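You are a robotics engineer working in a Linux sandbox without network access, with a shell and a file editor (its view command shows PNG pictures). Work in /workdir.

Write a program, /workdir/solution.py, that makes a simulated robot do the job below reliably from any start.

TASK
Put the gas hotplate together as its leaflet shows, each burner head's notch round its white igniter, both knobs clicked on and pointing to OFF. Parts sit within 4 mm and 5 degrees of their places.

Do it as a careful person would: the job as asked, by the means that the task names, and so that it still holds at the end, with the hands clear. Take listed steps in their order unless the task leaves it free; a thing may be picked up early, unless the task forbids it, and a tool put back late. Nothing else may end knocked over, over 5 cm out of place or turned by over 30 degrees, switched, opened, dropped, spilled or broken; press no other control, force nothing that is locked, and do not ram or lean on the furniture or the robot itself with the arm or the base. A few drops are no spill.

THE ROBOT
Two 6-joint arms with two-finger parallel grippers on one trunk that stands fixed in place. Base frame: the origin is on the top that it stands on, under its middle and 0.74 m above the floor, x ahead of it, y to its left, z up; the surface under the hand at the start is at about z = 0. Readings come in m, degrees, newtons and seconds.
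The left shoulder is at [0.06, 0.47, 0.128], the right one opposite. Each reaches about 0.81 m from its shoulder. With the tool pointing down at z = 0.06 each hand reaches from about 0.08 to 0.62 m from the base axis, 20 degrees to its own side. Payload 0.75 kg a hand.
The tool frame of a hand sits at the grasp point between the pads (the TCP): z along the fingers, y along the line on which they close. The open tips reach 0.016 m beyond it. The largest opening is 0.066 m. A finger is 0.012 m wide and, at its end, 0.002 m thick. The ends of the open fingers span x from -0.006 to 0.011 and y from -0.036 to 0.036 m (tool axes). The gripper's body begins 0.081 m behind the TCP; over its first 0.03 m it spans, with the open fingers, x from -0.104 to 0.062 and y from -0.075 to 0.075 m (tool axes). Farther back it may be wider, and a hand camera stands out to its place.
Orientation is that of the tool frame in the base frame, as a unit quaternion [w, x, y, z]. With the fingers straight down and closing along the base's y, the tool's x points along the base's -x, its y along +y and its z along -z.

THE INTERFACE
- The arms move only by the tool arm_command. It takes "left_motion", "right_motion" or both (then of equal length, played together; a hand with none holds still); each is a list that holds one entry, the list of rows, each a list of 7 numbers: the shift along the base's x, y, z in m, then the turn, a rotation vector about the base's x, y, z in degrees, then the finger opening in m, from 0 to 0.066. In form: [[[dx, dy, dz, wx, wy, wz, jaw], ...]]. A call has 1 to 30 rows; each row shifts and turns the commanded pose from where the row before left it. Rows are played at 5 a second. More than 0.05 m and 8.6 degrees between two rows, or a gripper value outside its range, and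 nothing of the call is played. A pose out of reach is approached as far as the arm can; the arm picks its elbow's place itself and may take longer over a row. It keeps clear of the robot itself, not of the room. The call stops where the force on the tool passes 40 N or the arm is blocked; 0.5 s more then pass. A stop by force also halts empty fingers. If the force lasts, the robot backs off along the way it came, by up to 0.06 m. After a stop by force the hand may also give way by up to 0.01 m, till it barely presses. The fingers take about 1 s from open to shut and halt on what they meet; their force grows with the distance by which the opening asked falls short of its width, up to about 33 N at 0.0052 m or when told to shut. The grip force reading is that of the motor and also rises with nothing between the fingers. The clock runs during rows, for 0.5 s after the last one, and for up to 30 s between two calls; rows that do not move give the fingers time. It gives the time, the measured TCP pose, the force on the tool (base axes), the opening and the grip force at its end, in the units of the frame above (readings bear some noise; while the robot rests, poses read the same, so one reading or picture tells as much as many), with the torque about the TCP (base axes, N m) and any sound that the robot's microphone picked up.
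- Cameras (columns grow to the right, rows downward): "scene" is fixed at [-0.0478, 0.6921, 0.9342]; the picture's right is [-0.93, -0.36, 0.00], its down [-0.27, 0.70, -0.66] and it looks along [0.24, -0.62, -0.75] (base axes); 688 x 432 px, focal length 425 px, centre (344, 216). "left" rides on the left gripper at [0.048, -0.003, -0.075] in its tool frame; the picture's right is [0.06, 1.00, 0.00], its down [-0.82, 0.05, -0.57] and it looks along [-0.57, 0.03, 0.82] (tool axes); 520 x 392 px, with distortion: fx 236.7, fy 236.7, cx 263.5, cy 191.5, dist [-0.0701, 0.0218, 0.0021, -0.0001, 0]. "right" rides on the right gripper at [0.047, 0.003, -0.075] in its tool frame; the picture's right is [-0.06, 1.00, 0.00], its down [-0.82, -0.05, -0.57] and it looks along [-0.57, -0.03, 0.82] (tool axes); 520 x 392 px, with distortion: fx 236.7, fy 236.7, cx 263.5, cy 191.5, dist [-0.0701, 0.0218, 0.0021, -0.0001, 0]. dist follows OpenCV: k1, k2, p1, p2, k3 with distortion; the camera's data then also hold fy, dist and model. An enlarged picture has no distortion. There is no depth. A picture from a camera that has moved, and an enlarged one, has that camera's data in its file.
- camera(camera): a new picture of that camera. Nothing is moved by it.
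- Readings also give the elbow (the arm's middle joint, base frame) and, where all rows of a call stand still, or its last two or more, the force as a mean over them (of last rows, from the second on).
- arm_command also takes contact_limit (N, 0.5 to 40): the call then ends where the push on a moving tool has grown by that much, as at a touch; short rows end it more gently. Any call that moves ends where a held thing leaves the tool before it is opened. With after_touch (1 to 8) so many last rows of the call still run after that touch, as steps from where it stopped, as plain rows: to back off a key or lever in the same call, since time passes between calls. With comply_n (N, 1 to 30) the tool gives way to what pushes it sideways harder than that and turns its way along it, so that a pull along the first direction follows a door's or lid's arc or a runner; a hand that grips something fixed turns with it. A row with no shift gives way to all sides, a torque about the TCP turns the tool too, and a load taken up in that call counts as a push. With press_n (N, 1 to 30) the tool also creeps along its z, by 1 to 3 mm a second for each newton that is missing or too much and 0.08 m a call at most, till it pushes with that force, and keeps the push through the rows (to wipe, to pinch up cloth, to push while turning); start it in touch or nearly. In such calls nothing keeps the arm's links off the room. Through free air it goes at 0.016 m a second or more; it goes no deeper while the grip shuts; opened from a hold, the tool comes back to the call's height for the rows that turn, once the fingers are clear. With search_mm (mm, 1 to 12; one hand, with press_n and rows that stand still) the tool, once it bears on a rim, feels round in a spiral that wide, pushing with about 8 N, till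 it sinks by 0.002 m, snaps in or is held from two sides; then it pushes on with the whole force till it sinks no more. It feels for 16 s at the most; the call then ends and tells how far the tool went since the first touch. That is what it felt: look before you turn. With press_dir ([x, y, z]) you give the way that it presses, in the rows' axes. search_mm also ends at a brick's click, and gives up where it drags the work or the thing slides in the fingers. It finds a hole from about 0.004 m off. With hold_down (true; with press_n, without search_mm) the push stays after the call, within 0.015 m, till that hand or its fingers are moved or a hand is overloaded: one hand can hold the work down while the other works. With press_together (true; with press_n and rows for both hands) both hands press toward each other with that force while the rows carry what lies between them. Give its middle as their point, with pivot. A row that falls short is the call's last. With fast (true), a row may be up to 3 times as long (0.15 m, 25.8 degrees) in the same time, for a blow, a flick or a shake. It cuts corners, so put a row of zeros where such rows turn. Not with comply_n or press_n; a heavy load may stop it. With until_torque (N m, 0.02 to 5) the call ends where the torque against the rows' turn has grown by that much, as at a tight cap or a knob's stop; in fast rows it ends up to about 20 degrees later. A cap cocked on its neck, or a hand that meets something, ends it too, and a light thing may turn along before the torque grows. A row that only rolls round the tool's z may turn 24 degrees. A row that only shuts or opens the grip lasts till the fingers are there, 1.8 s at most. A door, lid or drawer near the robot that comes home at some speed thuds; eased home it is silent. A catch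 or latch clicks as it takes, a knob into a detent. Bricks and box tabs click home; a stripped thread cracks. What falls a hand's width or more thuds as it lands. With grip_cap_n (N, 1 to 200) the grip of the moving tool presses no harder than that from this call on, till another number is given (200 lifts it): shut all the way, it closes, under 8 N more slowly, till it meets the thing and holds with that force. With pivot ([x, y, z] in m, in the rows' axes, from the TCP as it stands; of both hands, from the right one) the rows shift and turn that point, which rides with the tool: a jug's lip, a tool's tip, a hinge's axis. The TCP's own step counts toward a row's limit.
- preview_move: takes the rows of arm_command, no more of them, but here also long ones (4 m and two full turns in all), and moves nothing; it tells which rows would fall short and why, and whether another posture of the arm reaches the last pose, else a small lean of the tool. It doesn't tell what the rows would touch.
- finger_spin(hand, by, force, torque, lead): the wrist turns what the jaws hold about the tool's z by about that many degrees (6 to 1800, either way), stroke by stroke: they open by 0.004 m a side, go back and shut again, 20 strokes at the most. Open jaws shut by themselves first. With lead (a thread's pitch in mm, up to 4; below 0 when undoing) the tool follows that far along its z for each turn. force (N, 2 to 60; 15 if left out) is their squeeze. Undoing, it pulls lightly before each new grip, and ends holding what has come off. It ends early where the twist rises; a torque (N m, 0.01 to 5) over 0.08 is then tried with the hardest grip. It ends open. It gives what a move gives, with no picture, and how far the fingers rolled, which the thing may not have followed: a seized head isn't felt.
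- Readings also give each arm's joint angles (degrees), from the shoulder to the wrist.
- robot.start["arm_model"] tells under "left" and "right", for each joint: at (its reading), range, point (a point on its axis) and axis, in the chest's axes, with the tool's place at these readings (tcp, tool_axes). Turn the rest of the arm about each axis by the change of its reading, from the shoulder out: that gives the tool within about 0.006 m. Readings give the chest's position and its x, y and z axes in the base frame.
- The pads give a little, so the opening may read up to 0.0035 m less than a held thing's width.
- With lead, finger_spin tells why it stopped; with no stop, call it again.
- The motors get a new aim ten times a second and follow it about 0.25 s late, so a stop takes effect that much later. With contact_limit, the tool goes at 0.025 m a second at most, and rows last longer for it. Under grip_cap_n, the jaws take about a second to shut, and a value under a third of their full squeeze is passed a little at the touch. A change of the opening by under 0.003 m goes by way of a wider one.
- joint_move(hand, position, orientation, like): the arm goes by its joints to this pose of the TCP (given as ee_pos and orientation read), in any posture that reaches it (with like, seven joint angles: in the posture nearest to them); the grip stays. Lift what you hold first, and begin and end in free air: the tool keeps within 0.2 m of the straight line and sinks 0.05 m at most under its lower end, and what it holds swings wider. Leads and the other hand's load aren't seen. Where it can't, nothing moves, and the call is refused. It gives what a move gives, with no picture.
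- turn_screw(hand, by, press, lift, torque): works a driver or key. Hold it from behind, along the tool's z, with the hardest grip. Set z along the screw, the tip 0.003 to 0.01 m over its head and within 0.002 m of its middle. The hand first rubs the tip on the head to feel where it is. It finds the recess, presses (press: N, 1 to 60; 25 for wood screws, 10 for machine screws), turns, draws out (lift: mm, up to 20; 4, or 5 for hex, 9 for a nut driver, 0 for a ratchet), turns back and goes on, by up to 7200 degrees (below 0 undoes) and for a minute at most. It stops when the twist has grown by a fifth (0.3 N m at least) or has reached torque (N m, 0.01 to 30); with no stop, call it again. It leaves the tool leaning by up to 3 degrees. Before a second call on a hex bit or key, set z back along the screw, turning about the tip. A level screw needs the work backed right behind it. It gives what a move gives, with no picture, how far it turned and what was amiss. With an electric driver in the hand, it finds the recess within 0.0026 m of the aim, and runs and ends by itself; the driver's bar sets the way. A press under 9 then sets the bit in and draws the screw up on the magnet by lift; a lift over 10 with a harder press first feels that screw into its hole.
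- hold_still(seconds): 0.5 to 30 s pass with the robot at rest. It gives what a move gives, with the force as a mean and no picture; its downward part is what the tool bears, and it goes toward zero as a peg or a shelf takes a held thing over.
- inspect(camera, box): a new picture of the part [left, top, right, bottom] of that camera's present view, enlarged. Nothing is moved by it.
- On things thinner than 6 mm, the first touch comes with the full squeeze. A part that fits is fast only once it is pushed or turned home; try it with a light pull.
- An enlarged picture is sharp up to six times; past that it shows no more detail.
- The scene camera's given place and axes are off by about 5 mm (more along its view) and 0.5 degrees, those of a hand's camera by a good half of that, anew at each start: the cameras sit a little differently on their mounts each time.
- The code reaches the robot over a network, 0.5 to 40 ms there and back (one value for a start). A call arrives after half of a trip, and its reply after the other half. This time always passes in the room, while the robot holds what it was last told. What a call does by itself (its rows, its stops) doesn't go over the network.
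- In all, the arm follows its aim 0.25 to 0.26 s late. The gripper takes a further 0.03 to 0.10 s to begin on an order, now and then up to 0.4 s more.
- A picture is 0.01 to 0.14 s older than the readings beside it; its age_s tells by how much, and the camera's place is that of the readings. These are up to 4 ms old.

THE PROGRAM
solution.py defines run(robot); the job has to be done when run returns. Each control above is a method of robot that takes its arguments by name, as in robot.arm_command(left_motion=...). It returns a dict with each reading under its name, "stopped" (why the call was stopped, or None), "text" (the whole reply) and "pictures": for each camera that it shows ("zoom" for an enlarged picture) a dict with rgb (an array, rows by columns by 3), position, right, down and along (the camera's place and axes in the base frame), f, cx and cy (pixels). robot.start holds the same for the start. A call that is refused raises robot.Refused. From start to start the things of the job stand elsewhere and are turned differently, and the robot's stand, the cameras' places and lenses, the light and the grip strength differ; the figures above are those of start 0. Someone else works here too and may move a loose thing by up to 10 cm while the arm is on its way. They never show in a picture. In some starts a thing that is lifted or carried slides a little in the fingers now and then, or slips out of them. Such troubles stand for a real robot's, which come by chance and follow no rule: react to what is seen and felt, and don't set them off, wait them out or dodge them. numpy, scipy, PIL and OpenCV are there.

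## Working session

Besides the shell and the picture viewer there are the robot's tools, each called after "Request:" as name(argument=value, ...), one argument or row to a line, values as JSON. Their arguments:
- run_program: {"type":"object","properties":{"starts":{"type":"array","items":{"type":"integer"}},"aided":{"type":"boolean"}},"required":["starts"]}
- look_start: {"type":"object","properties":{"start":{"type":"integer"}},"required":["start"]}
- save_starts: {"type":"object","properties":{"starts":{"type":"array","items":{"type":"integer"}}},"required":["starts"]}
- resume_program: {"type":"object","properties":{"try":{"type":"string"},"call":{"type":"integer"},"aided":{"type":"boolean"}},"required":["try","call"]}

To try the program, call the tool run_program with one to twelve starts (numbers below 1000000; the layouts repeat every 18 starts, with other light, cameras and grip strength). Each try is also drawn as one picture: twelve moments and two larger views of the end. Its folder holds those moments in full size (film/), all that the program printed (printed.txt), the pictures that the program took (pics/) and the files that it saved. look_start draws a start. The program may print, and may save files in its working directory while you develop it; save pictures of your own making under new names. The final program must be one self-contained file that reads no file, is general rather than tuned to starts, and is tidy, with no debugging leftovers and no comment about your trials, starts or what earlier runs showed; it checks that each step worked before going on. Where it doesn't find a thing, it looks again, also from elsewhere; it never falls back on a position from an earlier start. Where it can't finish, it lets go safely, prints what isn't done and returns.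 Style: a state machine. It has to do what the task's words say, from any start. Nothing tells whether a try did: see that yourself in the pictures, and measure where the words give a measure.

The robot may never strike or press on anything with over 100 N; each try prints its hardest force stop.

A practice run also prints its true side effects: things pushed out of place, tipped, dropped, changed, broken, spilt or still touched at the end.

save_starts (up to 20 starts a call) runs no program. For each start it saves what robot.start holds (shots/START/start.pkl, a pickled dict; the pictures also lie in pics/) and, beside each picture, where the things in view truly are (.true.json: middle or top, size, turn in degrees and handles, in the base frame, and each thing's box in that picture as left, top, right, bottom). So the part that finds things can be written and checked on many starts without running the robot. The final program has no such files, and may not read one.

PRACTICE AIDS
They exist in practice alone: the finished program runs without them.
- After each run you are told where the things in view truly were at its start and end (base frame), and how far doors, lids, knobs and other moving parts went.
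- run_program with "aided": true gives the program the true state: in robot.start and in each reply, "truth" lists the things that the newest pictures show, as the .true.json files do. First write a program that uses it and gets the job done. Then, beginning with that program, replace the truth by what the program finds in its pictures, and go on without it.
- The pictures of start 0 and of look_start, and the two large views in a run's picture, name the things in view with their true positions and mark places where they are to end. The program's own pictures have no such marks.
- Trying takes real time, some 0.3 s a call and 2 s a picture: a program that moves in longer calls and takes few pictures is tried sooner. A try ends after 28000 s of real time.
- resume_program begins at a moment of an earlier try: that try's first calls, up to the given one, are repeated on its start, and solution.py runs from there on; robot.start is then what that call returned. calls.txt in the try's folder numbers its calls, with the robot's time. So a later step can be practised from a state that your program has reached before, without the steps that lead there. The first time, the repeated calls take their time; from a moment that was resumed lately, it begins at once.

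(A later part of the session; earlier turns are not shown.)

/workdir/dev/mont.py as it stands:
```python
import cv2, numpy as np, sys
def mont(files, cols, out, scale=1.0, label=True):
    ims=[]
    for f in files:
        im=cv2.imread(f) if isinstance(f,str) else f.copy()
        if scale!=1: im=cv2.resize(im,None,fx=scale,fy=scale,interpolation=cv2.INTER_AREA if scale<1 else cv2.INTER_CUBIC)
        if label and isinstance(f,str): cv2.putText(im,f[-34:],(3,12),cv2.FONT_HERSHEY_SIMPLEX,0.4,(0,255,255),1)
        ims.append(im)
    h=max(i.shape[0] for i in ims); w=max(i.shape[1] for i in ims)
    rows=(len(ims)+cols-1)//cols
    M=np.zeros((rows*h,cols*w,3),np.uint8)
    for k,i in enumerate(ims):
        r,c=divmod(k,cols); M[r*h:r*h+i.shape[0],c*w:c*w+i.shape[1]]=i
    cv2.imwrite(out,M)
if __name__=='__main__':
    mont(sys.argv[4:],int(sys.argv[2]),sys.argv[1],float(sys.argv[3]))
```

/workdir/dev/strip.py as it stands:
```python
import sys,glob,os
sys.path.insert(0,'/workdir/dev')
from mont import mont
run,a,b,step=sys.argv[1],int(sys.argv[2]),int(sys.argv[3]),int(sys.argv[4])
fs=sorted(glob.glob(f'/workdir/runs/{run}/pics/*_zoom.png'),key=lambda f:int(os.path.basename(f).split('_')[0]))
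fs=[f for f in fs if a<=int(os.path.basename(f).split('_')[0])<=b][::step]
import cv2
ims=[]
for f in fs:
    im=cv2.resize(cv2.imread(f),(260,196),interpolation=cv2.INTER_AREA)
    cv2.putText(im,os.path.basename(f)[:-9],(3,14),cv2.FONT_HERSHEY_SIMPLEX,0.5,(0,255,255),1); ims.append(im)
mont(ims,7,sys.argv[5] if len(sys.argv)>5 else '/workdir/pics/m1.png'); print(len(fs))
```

Request:
run_program(
  starts=[512,520,612,613,614,615,616,617,618,619,620,621],
)

```text
start 512: the program ran to its end; ended at 1677 s after 1289 calls; force stops 0; side effects: none; picture: runs/051_start512/film.png
truly, at the start (base frame, m): drip pan middle [0.359, 0.375, 0.01], turned -84.0 degrees; burner head middle [0.501, 0.357, 0.01], turned -66.0 degrees; burner cap middle [0.2, 0.474, 0.008], turned 123.0 degrees; small grate middle [0.534, -0.296, 0.021], turned -20.0 degrees; drip pan middle [0.031, 0.267, 0.01], turned 178.0 degrees; burner head middle [0.331, 0.544, 0.01], turned -29.0 degrees; burner cap middle [0.336, -0.287, 0.008], turned 53.0 degrees; small grate middle [0.093, -0.282, 0.021], turned 124.0 degrees; red knob middle [0.251, -0.448, 0.014], turned 136.0 degrees; red knob middle [0.398, -0.39, 0.014], turned -118.0 degrees; coffee filter ring middle [0.305, -0.795, 0.013], turned -90.0 degrees; hotplate leaflet middle [0.583, 0.041, 0.133], turned -92.0 degrees
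truly, at the end (base frame, m): drip pan middle [0.321, 0.123, 0.063], turned -116.0 degrees; burner head middle [0.32, -0.052, 0.072], turned -90.0 degrees; burner cap middle [0.321, 0.123, 0.084], turned 62.0 degrees; small grate middle [0.319, -0.053, 0.078], turned 0.0 degrees; drip pan middle [0.321, -0.055, 0.063], turned -80.0 degrees; burner head middle [0.32, 0.123, 0.072], turned -89.0 degrees; burner cap middle [0.32, -0.051, 0.084], turned 86.0 degrees; small grate middle [0.32, 0.124, 0.078], turned 90.0 degrees; red knob middle [0.212, 0.123, 0.08], turned -90.0 degrees; red knob middle [0.212, -0.053, 0.08], turned -90.0 degrees; coffee filter ring middle [0.305, -0.795, 0.013], turned -90.0 degrees; coffee basket middle [0.355, -0.915, 0.023], turned -90.0 degrees; linen tray middle [0.325, 0.92, 0.023], turned 0.0 degrees; pump stem middle [0.235, -0.985, 0.08], turned -90.0 degrees

start 520: the program ran to its end; ended at 1744 s after 1351 calls; force stops 0; side effects: none; picture: runs/051_start520/film.png
truly, at the start (base frame, m): drip pan middle [0.44, 0.385, 0.01], turned 177.0 degrees; burner head middle [0.323, 0.35, 0.01], turned 85.0 degrees; burner cap middle [0.334, 0.512, 0.008], turned -154.0 degrees; small grate middle [0.48, -0.326, 0.021], turned -86.0 degrees; drip pan middle [0.15, 0.305, 0.01], turned -74.0 degrees; burner head middle [0.457, 0.521, 0.01], turned -18.0 degrees; burner cap middle [0.498, -0.452, 0.008], turned -60.0 degrees; small grate middle [0.259, -0.303, 0.021], turned -108.0 degrees; red knob middle [0.373, -0.481, 0.014], turned 75.0 degrees; red knob middle [0.573, -0.53, 0.014], turned -46.0 degrees; gas hotplate middle [0.349, -0.015, 0.039], turned -90.0 degrees; hotplate leaflet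 middle [0.587, 0.071, 0.133], turned -90.0 degrees
truly, at the end (base frame, m): drip pan middle [0.371, -0.102, 0.063], turned 154.0 degrees; burner head middle [0.37, 0.073, 0.072], turned -90.0 degrees; burner cap middle [0.37, 0.073, 0.084], turned 146.0 degrees; small grate middle [0.369, 0.074, 0.078], turned -90.0 degrees; drip pan middle [0.37, 0.074, 0.063], turned -71.0 degrees; burner head middle [0.37, -0.103, 0.072], turned -90.0 degrees; burner cap middle [0.371, -0.103, 0.084], turned 58.0 degrees; small grate middle [0.37, -0.103, 0.078], turned -90.0 degrees; red knob middle [0.262, -0.103, 0.08], turned -90.0 degrees; red knob middle [0.262, 0.073, 0.08], turned -90.0 degrees; coffee filter ring middle [0.355, -0.845, 0.013], turned -90.0 degrees; linen tray middle [0.375, 0.87, 0.023], turned 0.0 degrees; coffee basket middle [0.405, -0.965, 0.023], turned -90.0 degrees
GRASP: stopped in row 3 (right hand): the held thing left the tool; the commanded pose is now the measured one

start 612: the program ran to its end; ended at 1688 s after 1278 calls; force stops 0; side effects: none; picture: runs/051_start612/film.png
truly, at the start (base frame, m): drip pan middle [0.322, 0.287, 0.01], turned -104.0 degrees; burner head middle [0.559, 0.274, 0.01], turned 105.0 degrees; burner cap middle [0.224, 0.405, 0.008], turned 44.0 degrees; small grate middle [0.466, -0.318, 0.021], turned -85.0 degrees; drip pan middle [0.073, 0.15, 0.01], turned 154.0 degrees; burner head middle [0.432, 0.439, 0.01], turned 114.0 degrees; burner cap middle [0.512, -0.448, 0.008], turned -166.0 degrees; small grate middle [0.213, -0.3, 0.021], turned -103.0 degrees; red knob middle [0.189, -0.445, 0.014], turned -50.0 degrees; red knob middle [0.334, -0.464, 0.014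], turned -134.0 degrees; gas hotplate middle [0.348, -0.015, 0.039], turned -90.0 degrees; hotplate leaflet middle [0.642, -0.011, 0.133], turned -93.0 degrees
truly, at the end (base frame, m): drip pan middle [0.369, 0.072, 0.063], turned -94.0 degrees; burner head middle [0.37, -0.102, 0.072], turned -90.0 degrees; burner cap middle [0.37, 0.072, 0.084], turned 14.0 degrees; small grate middle [0.369, -0.104, 0.078], turned -90.0 degrees; drip pan middle [0.369, -0.102, 0.063], turned -174.0 degrees; burner head middle [0.37, 0.073, 0.072], turned -90.0 degrees; burner cap middle [0.371, -0.102, 0.084], turned -62.0 degrees; small grate middle [0.369, 0.074, 0.078], turned -180.0 degrees; red knob middle [0.262, 0.073, 0.08], turned -90.0 degrees; red knob middle [0.262, -0.103, 0.08], turned -90.0 degrees; coffee filter ring middle [0.355, -0.845, 0.013], turned -90.0 degrees; linen tray middle [0.375, 0.87, 0.023], turned 0.0 degrees; coffee basket middle [0.405, -0.965, 0.023], turned -90.0 degrees
APPROACH: the grate is not where it was

start 613: the program ran to its end; ended at 1742 s after 1298 calls; force stops 0; side effects: none; picture: runs/051_start613/film.png
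truly, at the start (base frame, m): drip pan middle [0.353, 0.302, 0.01], turned -95.0 degrees; burner head middle [0.589, 0.374, 0.01], turned 69.0 degrees; burner cap middle [0.393, 0.465, 0.008], turned -163.0 degrees; small grate middle [0.414, -0.302, 0.021], turned -105.0 degrees; drip pan middle [0.085, 0.225, 0.01], turned -148.0 degrees; burner head middle [0.193, 0.447, 0.01], turned 179.0 degrees; burner cap middle [0.52, -0.456, 0.008], turned -92.0 degrees; small grate middle [0.081, -0.244, 0.021], turned -2.0 degrees; red knob middle [0.256, -0.409, 0.014], turned 8.0 degrees; red knob middle [0.361, -0.561, 0.014], turned -179.0 degrees; gas hotplate middle [0.348, -0.015, 0.039], turned -90.0 degrees; hotplate leaflet middle [0.644, -0.049, 0.133], turned -92.0 degrees
truly, at the end (base frame, m): drip pan middle [0.371, 0.072, 0.063], turned -108.0 degrees; burner head middle [0.37, 0.074, 0.072], turned -88.0 degrees; burner cap middle [0.37, 0.074, 0.084], turned 152.0 degrees; small grate middle [0.369, 0.074, 0.078], turned 0.0 degrees; drip pan middle [0.37, -0.103, 0.063], turned -76.0 degrees; burner head middle [0.371, -0.103, 0.072], turned -92.0 degrees; burner cap middle [0.372, -0.103, 0.084], turned -52.0 degrees; small grate middle [0.369, -0.104, 0.078], turned 0.0 degrees; red knob middle [0.262, 0.073, 0.08], turned -90.0 degrees; red knob middle [0.262, -0.103, 0.08], turned -90.0 degrees; coffee filter ring middle [0.355, -0.845, 0.013], turned -90.0 degrees; linen tray middle [0.375, 0.87, 0.023], turned 0.0 degrees

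start 614: the program ran to its end; ended at 1895 s after 1444 calls; force stops 0; side effects: none; picture: runs/051_start614/film.png
truly, at the start (base frame, m): drip pan middle [0.342, 0.437, 0.01], turned -6.0 degrees; burner head middle [0.43, 0.286, 0.01], turned -104.0 degrees; burner cap middle [0.331, 0.241, 0.008], turned 166.0 degrees; small grate middle [0.613, -0.37, 0.021], turned -62.0 degrees; drip pan middle [0.135, 0.175, 0.01], turned -97.0 degrees; burner head middle [0.188, 0.493, 0.01], turned -5.0 degrees; burner cap middle [0.209, -0.384, 0.008], turned 162.0 degrees; small grate middle [0.335, -0.314, 0.021], turned -88.0 degrees; red knob middle [0.429, -0.536, 0.014], turned -87.0 degrees; red knob middle [0.194, -0.24, 0.014], turned 130.0 degrees; gas hotplate middle [0.348, -0.015, 0.039], turned -90.0 degrees; hotplate leaflet middle [0.586, 0.006, 0.133], turned -90.0 degrees
truly, at the end (base frame, m): drip pan middle [0.37, -0.103, 0.063], turned -30.0 degrees; burner head middle [0.37, 0.073, 0.072], turned -89.0 degrees; burner cap middle [0.372, 0.073, 0.084], turned -176.0 degrees; small grate middle [0.369, 0.074, 0.078], turned -90.0 degrees; drip pan middle [0.372, 0.073, 0.063], turned -86.0 degrees; burner head middle [0.37, -0.102, 0.072], turned -91.0 degrees; burner cap middle [0.371, -0.102, 0.084], turned 178.0 degrees; small grate middle [0.369, -0.104, 0.078], turned -90.0 degrees; red knob middle [0.262, -0.103, 0.08], turned -90.0 degrees; red knob middle [0.262, 0.073, 0.08], turned -90.0 degrees; coffee filter ring middle [0.355, -0.845, 0.013], turned -90.0 degrees; linen tray middle [0.375, 0.87, 0.023], turned 0.0 degrees; coffee basket middle [0.405, -0.965, 0.023], turned -90.0 degrees
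CARRY: stopped in row 15 (right hand): the held thing left the tool; the commanded pose is now the measured one
GRASP: stopped in row 3 (left hand): the held thing left the tool; the commanded pose is now the measured one
CARRY: stopped in row 1 (right hand): the held thing left the tool; the commanded pose is now the measured one

start 615: the program ran to its end; ended at 1687 s after 1246 calls; force stops 0; side effects: none; picture: runs/051_start615/film.png
truly, at the start (base frame, m): drip pan middle [0.388, 0.223, 0.01], turned 125.0 degrees; burner head middle [0.411, 0.388, 0.01], turned -156.0 degrees; burner cap middle [0.309, 0.396, 0.008], turned -76.0 degrees; small grate middle [0.443, -0.369, 0.021], turned -67.0 degrees; drip pan middle [0.113, 0.158, 0.01], turned -72.0 degrees; burner head middle [0.572, 0.253, 0.01], turned 88.0 degrees; burner cap middle [0.611, -0.448, 0.008], turned -171.0 degrees; small grate middle [0.08, -0.31, 0.021], turned -84.0 degrees; red knob middle [0.283, -0.489, 0.014], turned 102.0 degrees; red knob middle [0.437, -0.548, 0.014], turned -55.0 degrees; gas hotplate middle [0.348, -0.065, 0.039], turned -90.0 degrees; hotplate leaflet middle [0.642, -0.032, 0.133], turned -92.0 degrees
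truly, at the end (base frame, m): drip pan middle [0.37, 0.021, 0.063], turned 165.0 degrees; burner head middle [0.37, 0.023, 0.072], turned -90.0 degrees; burner cap middle [0.37, 0.023, 0.084], turned 103.0 degrees; small grate middle [0.37, 0.022, 0.078], turned -90.0 degrees; drip pan middle [0.371, -0.154, 0.063], turned -12.0 degrees; burner head middle [0.37, -0.154, 0.072], turned -90.0 degrees; small grate middle [0.371, -0.154, 0.078], turned 180.0 degrees; red knob middle [0.262, 0.023, 0.08], turned -90.0 degrees; red knob middle [0.262, -0.153, 0.08], turned -90.0 degrees; linen tray middle [0.375, 0.82, 0.023], turned 0.0 degrees; coffee filter ring middle [0.355, -0.895, 0.013], turned -90.0 degrees
CARRY: stopped in row 6 (left hand): the held thing left the tool; the commanded pose is now the measured one
GRASP: stopped in row 3 (left hand): the held thing left the tool; the commanded pose is now the measured one
CARRY: stopped in row 8 (left hand): the held thing left the tool; the commanded pose is now the measured one

start 616: the program ran to its end; ended at 1512 s after 1161 calls; force stops 0; side effects: none; picture: runs/051_start616/film.png
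truly, at the start (base frame, m): drip pan middle [0.585, 0.221, 0.01], turned 54.0 degrees; burner head middle [0.344, 0.178, 0.01], turned -167.0 degrees; small grate middle [0.396, -0.341, 0.021], turned -98.0 degrees; drip pan middle [0.104, 0.204, 0.01], turned 44.0 degrees; burner head middle [0.23, 0.384, 0.01], turned 35.0 degrees; burner cap middle [0.265, -0.376, 0.008], turned 82.0 degrees; small grate middle [0.131, -0.287, 0.021], turned 171.0 degrees; red knob middle [0.316, -0.467, 0.014], turned 5.0 degrees; red knob middle [0.215, -0.525, 0.014], turned 70.0 degrees; gas hotplate middle [0.348, -0.065, 0.039], turned -90.0 degrees; hotplate leaflet middle [0.633, -0.149, 0.133], turned -85.0 degrees
truly, at the end (base frame, m): drip pan middle [0.37, -0.153, 0.063], turned 11.0 degrees; burner head middle [0.37, -0.153, 0.072], turned -90.0 degrees; burner cap middle [0.371, 0.024, 0.084], turned -106.0 degrees; small grate middle [0.369, 0.022, 0.078], turned -90.0 degrees; drip pan middle [0.37, 0.023, 0.063], turned 15.0 degrees; burner head middle [0.37, 0.023, 0.072], turned -90.0 degrees; burner cap middle [0.371, -0.152, 0.084], turned 127.0 degrees; small grate middle [0.369, -0.154, 0.078], turned -180.0 degrees; red knob middle [0.262, 0.023, 0.08], turned -90.0 degrees; red knob middle [0.262, -0.153, 0.08], turned -90.0 degrees; linen tray middle [0.375, 0.82, 0.023], turned 0.0 degrees; coffee filter ring middle [0.355, -0.895, 0.013], turned -90.0 degrees

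start 617: the program ran to its end; ended at 1819 s after 1382 calls; force stops 0; side effects: none; picture: runs/051_start617/film.png
truly, at the start (base frame, m): drip pan middle [0.521, 0.338, 0.01], turned -58.0 degrees; burner head middle [0.495, 0.526, 0.01], turned 161.0 degrees; burner cap middle [0.381, 0.564, 0.008], turned -67.0 degrees; small grate middle [0.468, -0.293, 0.021], turned -112.0 degrees; drip pan middle [0.207, 0.325, 0.01], turned -130.0 degrees; burner head middle [0.216, 0.544, 0.01], turned -144.0 degrees; burner cap middle [0.38, -0.478, 0.008], turned 31.0 degrees; small grate middle [0.183, -0.266, 0.021], turned -71.0 degrees; red knob middle [0.315, -0.345, 0.014], turned 148.0 degrees; red knob middle [0.245, -0.42, 0.014], turned -62.0 degrees; gas hotplate middle [0.348, 0.035, 0.039], turned -90.0 degrees; hotplate leaflet middle [0.639, 0.026, 0.133], turned -91.0 degrees
truly, at the end (base frame, m): drip pan middle [0.37, -0.052, 0.063], turned -9.0 degrees; burner head middle [0.37, 0.124, 0.072], turned -91.0 degrees; burner cap middle [0.371, 0.124, 0.084], turned -127.0 degrees; small grate middle [0.371, 0.122, 0.078], turned 90.0 degrees; drip pan middle [0.37, 0.123, 0.063], turned 176.0 degrees; burner head middle [0.37, -0.053, 0.072], turned -89.0 degrees; burner cap middle [0.371, -0.054, 0.084], turned 73.0 degrees; small grate middle [0.369, -0.054, 0.078], turned -90.0 degrees; red knob middle [0.262, 0.123, 0.08], turned -90.0 degrees; red knob middle [0.262, -0.053, 0.08], turned -90.0 degrees; coffee filter ring middle [0.355, -0.795, 0.013], turned -90.0 degrees; coffee basket middle [0.405, -0.915, 0.023], turned -90.0 degrees; linen tray middle [0.375, 0.92, 0.023], turned 0.0 degrees; pump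 stem middle [0.285, -0.985, 0.08], turned -90.0 degrees
CARRY: stopped in row 22 (left hand): the held thing left the tool; the commanded pose is now the measured one
CARRY: stopped in row 6 (right hand): the held thing left the tool; the commanded pose is now the measured one

start 618: the program ran to its end; ended at 1756 s after 1316 calls; force stops 0; side effects: none; picture: runs/051_start618/film.png
truly, at the start (base frame, m): drip pan middle [0.578, 0.313, 0.01], turned 43.0 degrees; burner head middle [0.553, 0.459, 0.01], turned 112.0 degrees; burner cap middle [0.215, 0.478, 0.008], turned 83.0 degrees; small grate middle [0.439, -0.297, 0.021], turned -82.0 degrees; drip pan middle [0.2, 0.315, 0.01], turned -134.0 degrees; burner head middle [0.342, 0.402, 0.01], turned 50.0 degrees; burner cap middle [0.542, -0.5, 0.008], turned 5.0 degrees; small grate middle [0.252, -0.342, 0.021], turned 92.0 degrees; red knob middle [0.59, -0.372, 0.014], turned 19.0 degrees; red knob middle [0.311, -0.525, 0.014], turned 155.0 degrees; gas hotplate middle [0.348, -0.015, 0.039], turned -90.0 degrees; hotplate leaflet middle [0.636, -0.002, 0.133], turned -89.0 degrees
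truly, at the end (base frame, m): drip pan middle [0.369, -0.102, 0.063], turned -5.0 degrees; burner head middle [0.37, 0.073, 0.072], turned -89.0 degrees; burner cap middle [0.371, 0.073, 0.084], turned 38.0 degrees; small grate middle [0.369, 0.074, 0.078], turned 0.0 degrees; drip pan middle [0.369, 0.072, 0.063], turned -132.0 degrees; burner head middle [0.37, -0.103, 0.072], turned -89.0 degrees; burner cap middle [0.371, -0.103, 0.084], turned 51.0 degrees; small grate middle [0.369, -0.104, 0.078], turned 180.0 degrees; red knob middle [0.262, 0.073, 0.08], turned -90.0 degrees; red knob middle [0.262, -0.103, 0.08], turned -90.0 degrees; coffee filter ring middle [0.355, -0.845, 0.013], turned -90.0 degrees; linen tray middle [0.375, 0.87, 0.023], turned 0.0 degrees; coffee basket middle [0.405, -0.965, 0.023], turned -90.0 degrees

start 619: the program ran to its end; ended at 1645 s after 1260 calls; force stops 0; side effects: none; picture: runs/051_start619/film.png
truly, at the start (base frame, m): drip pan middle [0.47, 0.383, 0.01], turned -87.0 degrees; burner head middle [0.462, 0.543, 0.01], turned -65.0 degrees; burner cap middle [0.226, 0.468, 0.008], turned -105.0 degrees; small grate middle [0.364, -0.237, 0.021], turned 85.0 degrees; drip pan middle [0.069, 0.188, 0.01], turned -1.0 degrees; burner head middle [0.186, 0.563, 0.01], turned -24.0 degrees; burner cap middle [0.224, -0.468, 0.008], turned 140.0 degrees; small grate middle [0.187, -0.261, 0.021], turned 170.0 degrees; red knob middle [0.408, -0.393, 0.014], turned 128.0 degrees; red knob middle [0.477, -0.389, 0.014], turned -48.0 degrees; gas hotplate middle [0.298, 0.035, 0.039], turned -90.0 degrees; hotplate leaflet middle [0.559, -0.034, 0.133], turned -89.0 degrees
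truly, at the end (base frame, m): drip pan middle [0.321, -0.054, 0.063], turned 133.0 degrees; burner head middle [0.321, 0.123, 0.072], turned -90.0 degrees; burner cap middle [0.322, 0.123, 0.084], turned -165.0 degrees; small grate middle [0.319, 0.124, 0.078], turned 180.0 degrees; drip pan middle [0.321, 0.124, 0.063], turned 41.0 degrees; burner head middle [0.32, -0.053, 0.072], turned -91.0 degrees; burner cap middle [0.321, -0.052, 0.084], turned -161.0 degrees; small grate middle [0.319, -0.054, 0.078], turned -180.0 degrees; red knob middle [0.212, 0.123, 0.08], turned -90.0 degrees; red knob middle [0.212, -0.053, 0.08], turned -90.0 degrees; coffee filter ring middle [0.305, -0.795, 0.013], turned -90.0 degrees; coffee basket middle [0.355, -0.915, 0.023], turned -90.0 degrees; linen tray middle [0.325, 0.92, 0.023], turned 0.0 degrees

start 620: the program ran to its end; ended at 1758 s after 1379 calls; force stops 0; side effects: none; picture: runs/051_start620/film.png
truly, at the start (base frame, m): drip pan middle [0.359, 0.375, 0.01], turned -84.0 degrees; burner head middle [0.501, 0.357, 0.01], turned -66.0 degrees; burner cap middle [0.2, 0.474, 0.008], turned 123.0 degrees; small grate middle [0.534, -0.296, 0.021], turned -20.0 degrees; drip pan middle [0.031, 0.267, 0.01], turned 178.0 degrees; burner head middle [0.331, 0.544, 0.01], turned -29.0 degrees; burner cap middle [0.336, -0.287, 0.008], turned 53.0 degrees; small grate middle [0.093, -0.282, 0.021], turned 124.0 degrees; red knob middle [0.251, -0.448, 0.014], turned 136.0 degrees; red knob middle [0.398, -0.39, 0.014], turned -118.0 degrees; gas hotplate middle [0.298, 0.035, 0.039], turned -90.0 degrees; hotplate leaflet middle [0.583, 0.041, 0.133], turned -92.0 degrees
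truly, at the end (base frame, m): drip pan middle [0.32, 0.123, 0.063], turned -116.0 degrees; burner head middle [0.32, -0.052, 0.072], turned -90.0 degrees; burner cap middle [0.321, 0.123, 0.084], turned 63.0 degrees; small grate middle [0.32, -0.054, 0.078], turned 0.0 degrees; drip pan middle [0.32, -0.055, 0.063], turned -79.0 degrees; burner head middle [0.32, 0.124, 0.072], turned -90.0 degrees; burner cap middle [0.321, -0.051, 0.084], turned 83.0 degrees; small grate middle [0.319, 0.123, 0.078], turned 90.0 degrees; red knob middle [0.212, 0.123, 0.08], turned -90.0 degrees; red knob middle [0.212, -0.053, 0.08], turned -91.0 degrees; coffee filter ring middle [0.305, -0.795, 0.013], turned -90.0 degrees; coffee basket middle [0.355, -0.915, 0.023], turned -90.0 degrees; linen tray middle [0.325, 0.92, 0.023], turned 0.0 degrees
APPROACH: the drip pan is not where it was

start 621: the program ran to its end; ended at 1617 s after 1256 calls; force stops 0; side effects: none; picture: runs/051_start621/film.png
truly, at the start (base frame, m): drip pan middle [0.434, 0.264, 0.01], turned -105.0 degrees; burner head middle [0.409, 0.437, 0.01], turned 40.0 degrees; burner cap middle [0.117, 0.092, 0.008], turned -153.0 degrees; small grate middle [0.546, -0.394, 0.021], turned -44.0 degrees; drip pan middle [0.263, 0.233, 0.01], turned 111.0 degrees; burner head middle [0.239, 0.438, 0.01], turned -54.0 degrees; burner cap middle [0.339, -0.503, 0.008], turned -125.0 degrees; small grate middle [0.328, -0.351, 0.021], turned -97.0 degrees; red knob middle [0.269, -0.606, 0.014], turned 21.0 degrees; red knob middle [0.189, -0.402, 0.014], turned 149.0 degrees; gas hotplate middle [0.349, -0.065, 0.039], turned -90.0 degrees; hotplate leaflet middle [0.629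, -0.027, 0.133], turned -87.0 degrees
truly, at the end (base frame, m): drip pan middle [0.369, -0.151, 0.063], turned -58.0 degrees; burner head middle [0.37, 0.023, 0.072], turned -91.0 degrees; burner cap middle [0.37, 0.024, 0.084], turned 162.0 degrees; small grate middle [0.37, 0.022, 0.078], turned 0.0 degrees; drip pan middle [0.371, 0.022, 0.063], turned 49.0 degrees; burner head middle [0.37, -0.152, 0.072], turned -91.0 degrees; burner cap middle [0.371, -0.151, 0.084], turned -19.0 degrees; small grate middle [0.37, -0.153, 0.078], turned -90.0 degrees; red knob middle [0.262, -0.153, 0.08], turned -90.0 degrees; red knob middle [0.262, 0.023, 0.08], turned -90.0 degrees; linen tray middle [0.375, 0.82, 0.023], turned 0.0 degrees; coffee filter ring middle [0.355, -0.895, 0.013], turned -90.0 degrees
```

```bash
cd /workdir/dev && python3 knobmeasure.py ../runs/051_start615 370 -65 -1; cd ..; cat runs/051_start615/printed.txt; n=$(ls runs/051_start615/pics/*_zoom.png | xargs -n1 basename | sort -n | tail -1 | cut -d_ -f1); python3 dev/strip.py 051_start615 $((n-34)) $n 1; cmp solution.py dev/final_050.py && echo same; cat runs/05[01]_*/printed.txt | grep -c "left the tool"; grep -l "left the tool" runs/05[01]_*/printed.txt; grep -l "not where" runs/05[01]_*/printed.txt
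```

```text
1262_zoom.png plate sup 0.51 | grate [ 1.7 -1.9 -0.4] yaw 0.1 sup 0.81
1287_zoom.png plate sup 0.58 | knob [-0.1 -0.  -0.2] yaw 0.6* sup 0.77 | grate [ 0.9 -0.9 -0.3] yaw -0.1 sup 0.75
1290_zoom.png plate sup 0.89 | grate [ 1.  -0.2  3.6] yaw 0.4 sup 0.63
1294_zoom.png plate sup 0.63 | knob [-0.5 -0.6 -1. ] yaw 1.7* sup 0.43 | grate [ 1.2 -0.6 -0.2] yaw -0.1 sup 0.77 | burner cap [ 0.  -1.1  0.2] yaw -0.0 sup 0.83 | burner head [ 0.4 -0.9 -0.3] yaw 0.0* sup 0.24 | drip pan [ 1.3 -1.1 -0.4] yaw 0.0 sup 0.67
1302_zoom.png plate sup 0.52 | knob [-0.5  0.1 -0.5] yaw 0.4* sup 0.79 | grate [ 1.1 -0.7 -0.2] yaw -0.1 sup 0.72 | burner cap [ 0.2 -2.  -0.6] yaw -0.0 sup 0.91 | burner head [ 0.1 -0.3 -0.9] yaw 0.5* sup 0.31 | drip pan [ 1.1 -0.9 -0.6] yaw -0.0 sup 0.70
CARRY: stopped in row 6 (left hand): the held thing left the tool; the commanded pose is now the measured one
GRASP: stopped in row 3 (left hand): the held thing left the tool; the commanded pose is now the measured one
CARRY: stopped in row 8 (left hand): the held thing left the tool; the commanded pose is now the measured one
26
same
13
runs/050_start604/printed.txt
runs/050_start606/printed.txt
runs/051_start520/printed.txt
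runs/051_start614/printed.txt
runs/051_start615/printed.txt
runs/051_start617/printed.txt
runs/050_start600/printed.txt
runs/050_start602/printed.txt
runs/051_start612/printed.txt
runs/051_start620/printed.txt
```

View /workdir/pics/m1.png

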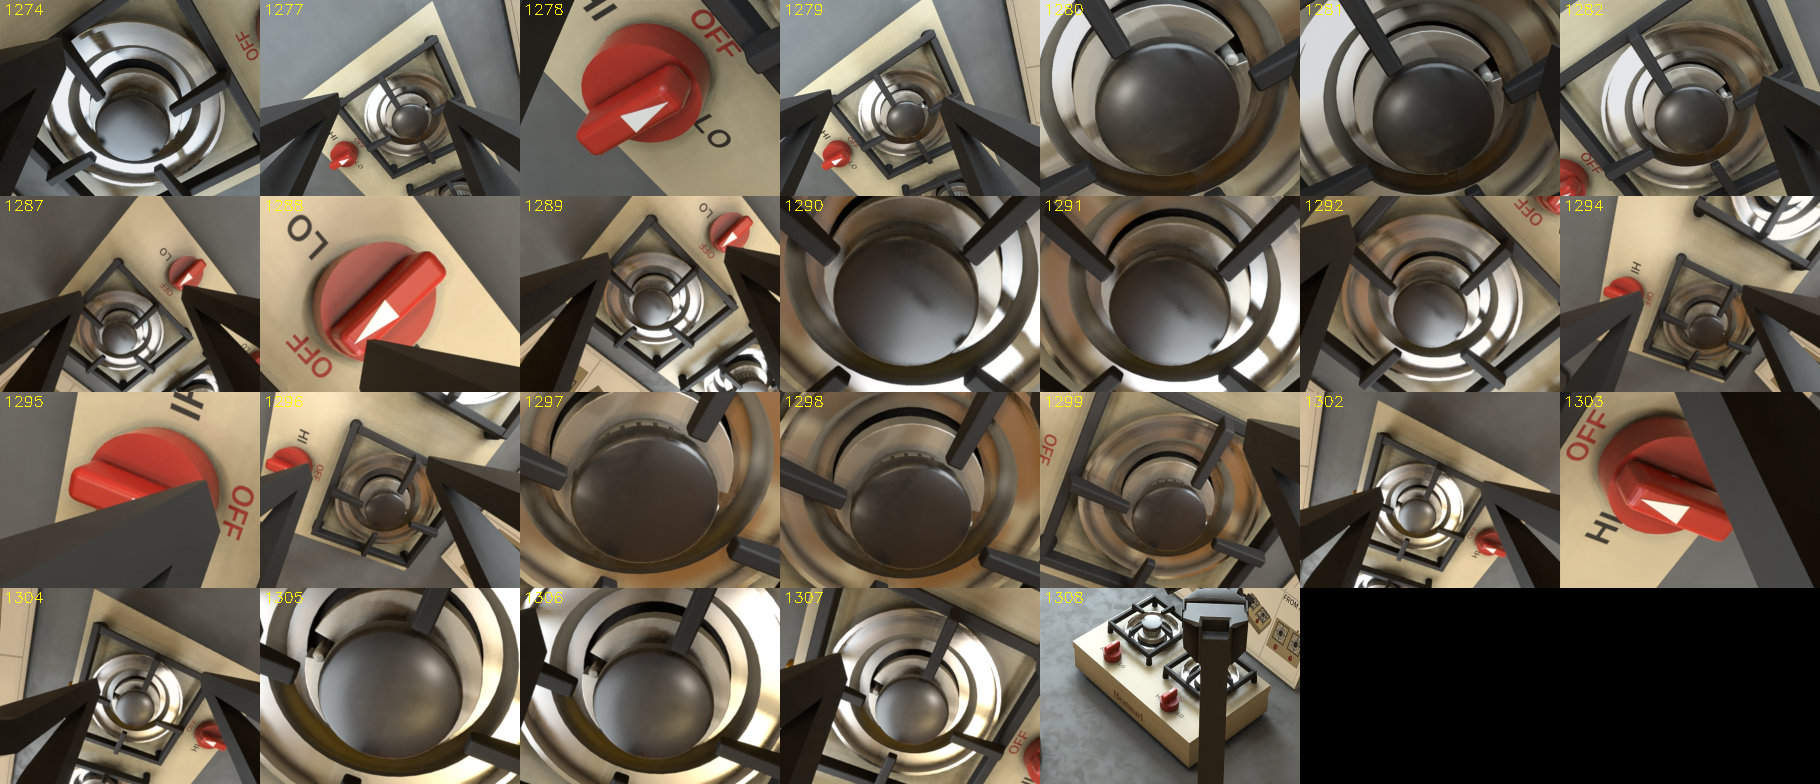

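View /workdir/runs/051_start615/film.png

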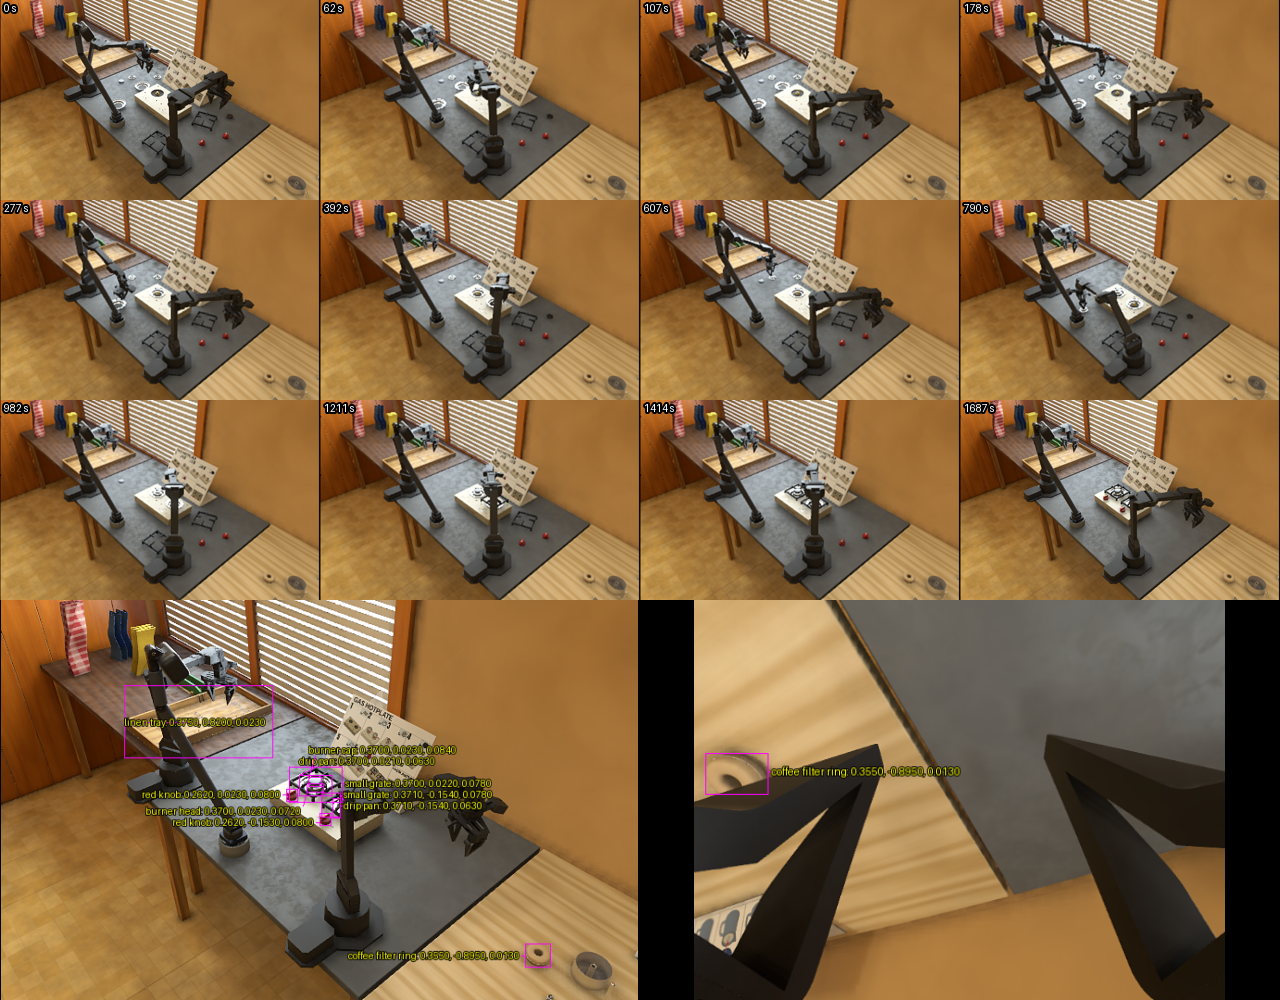

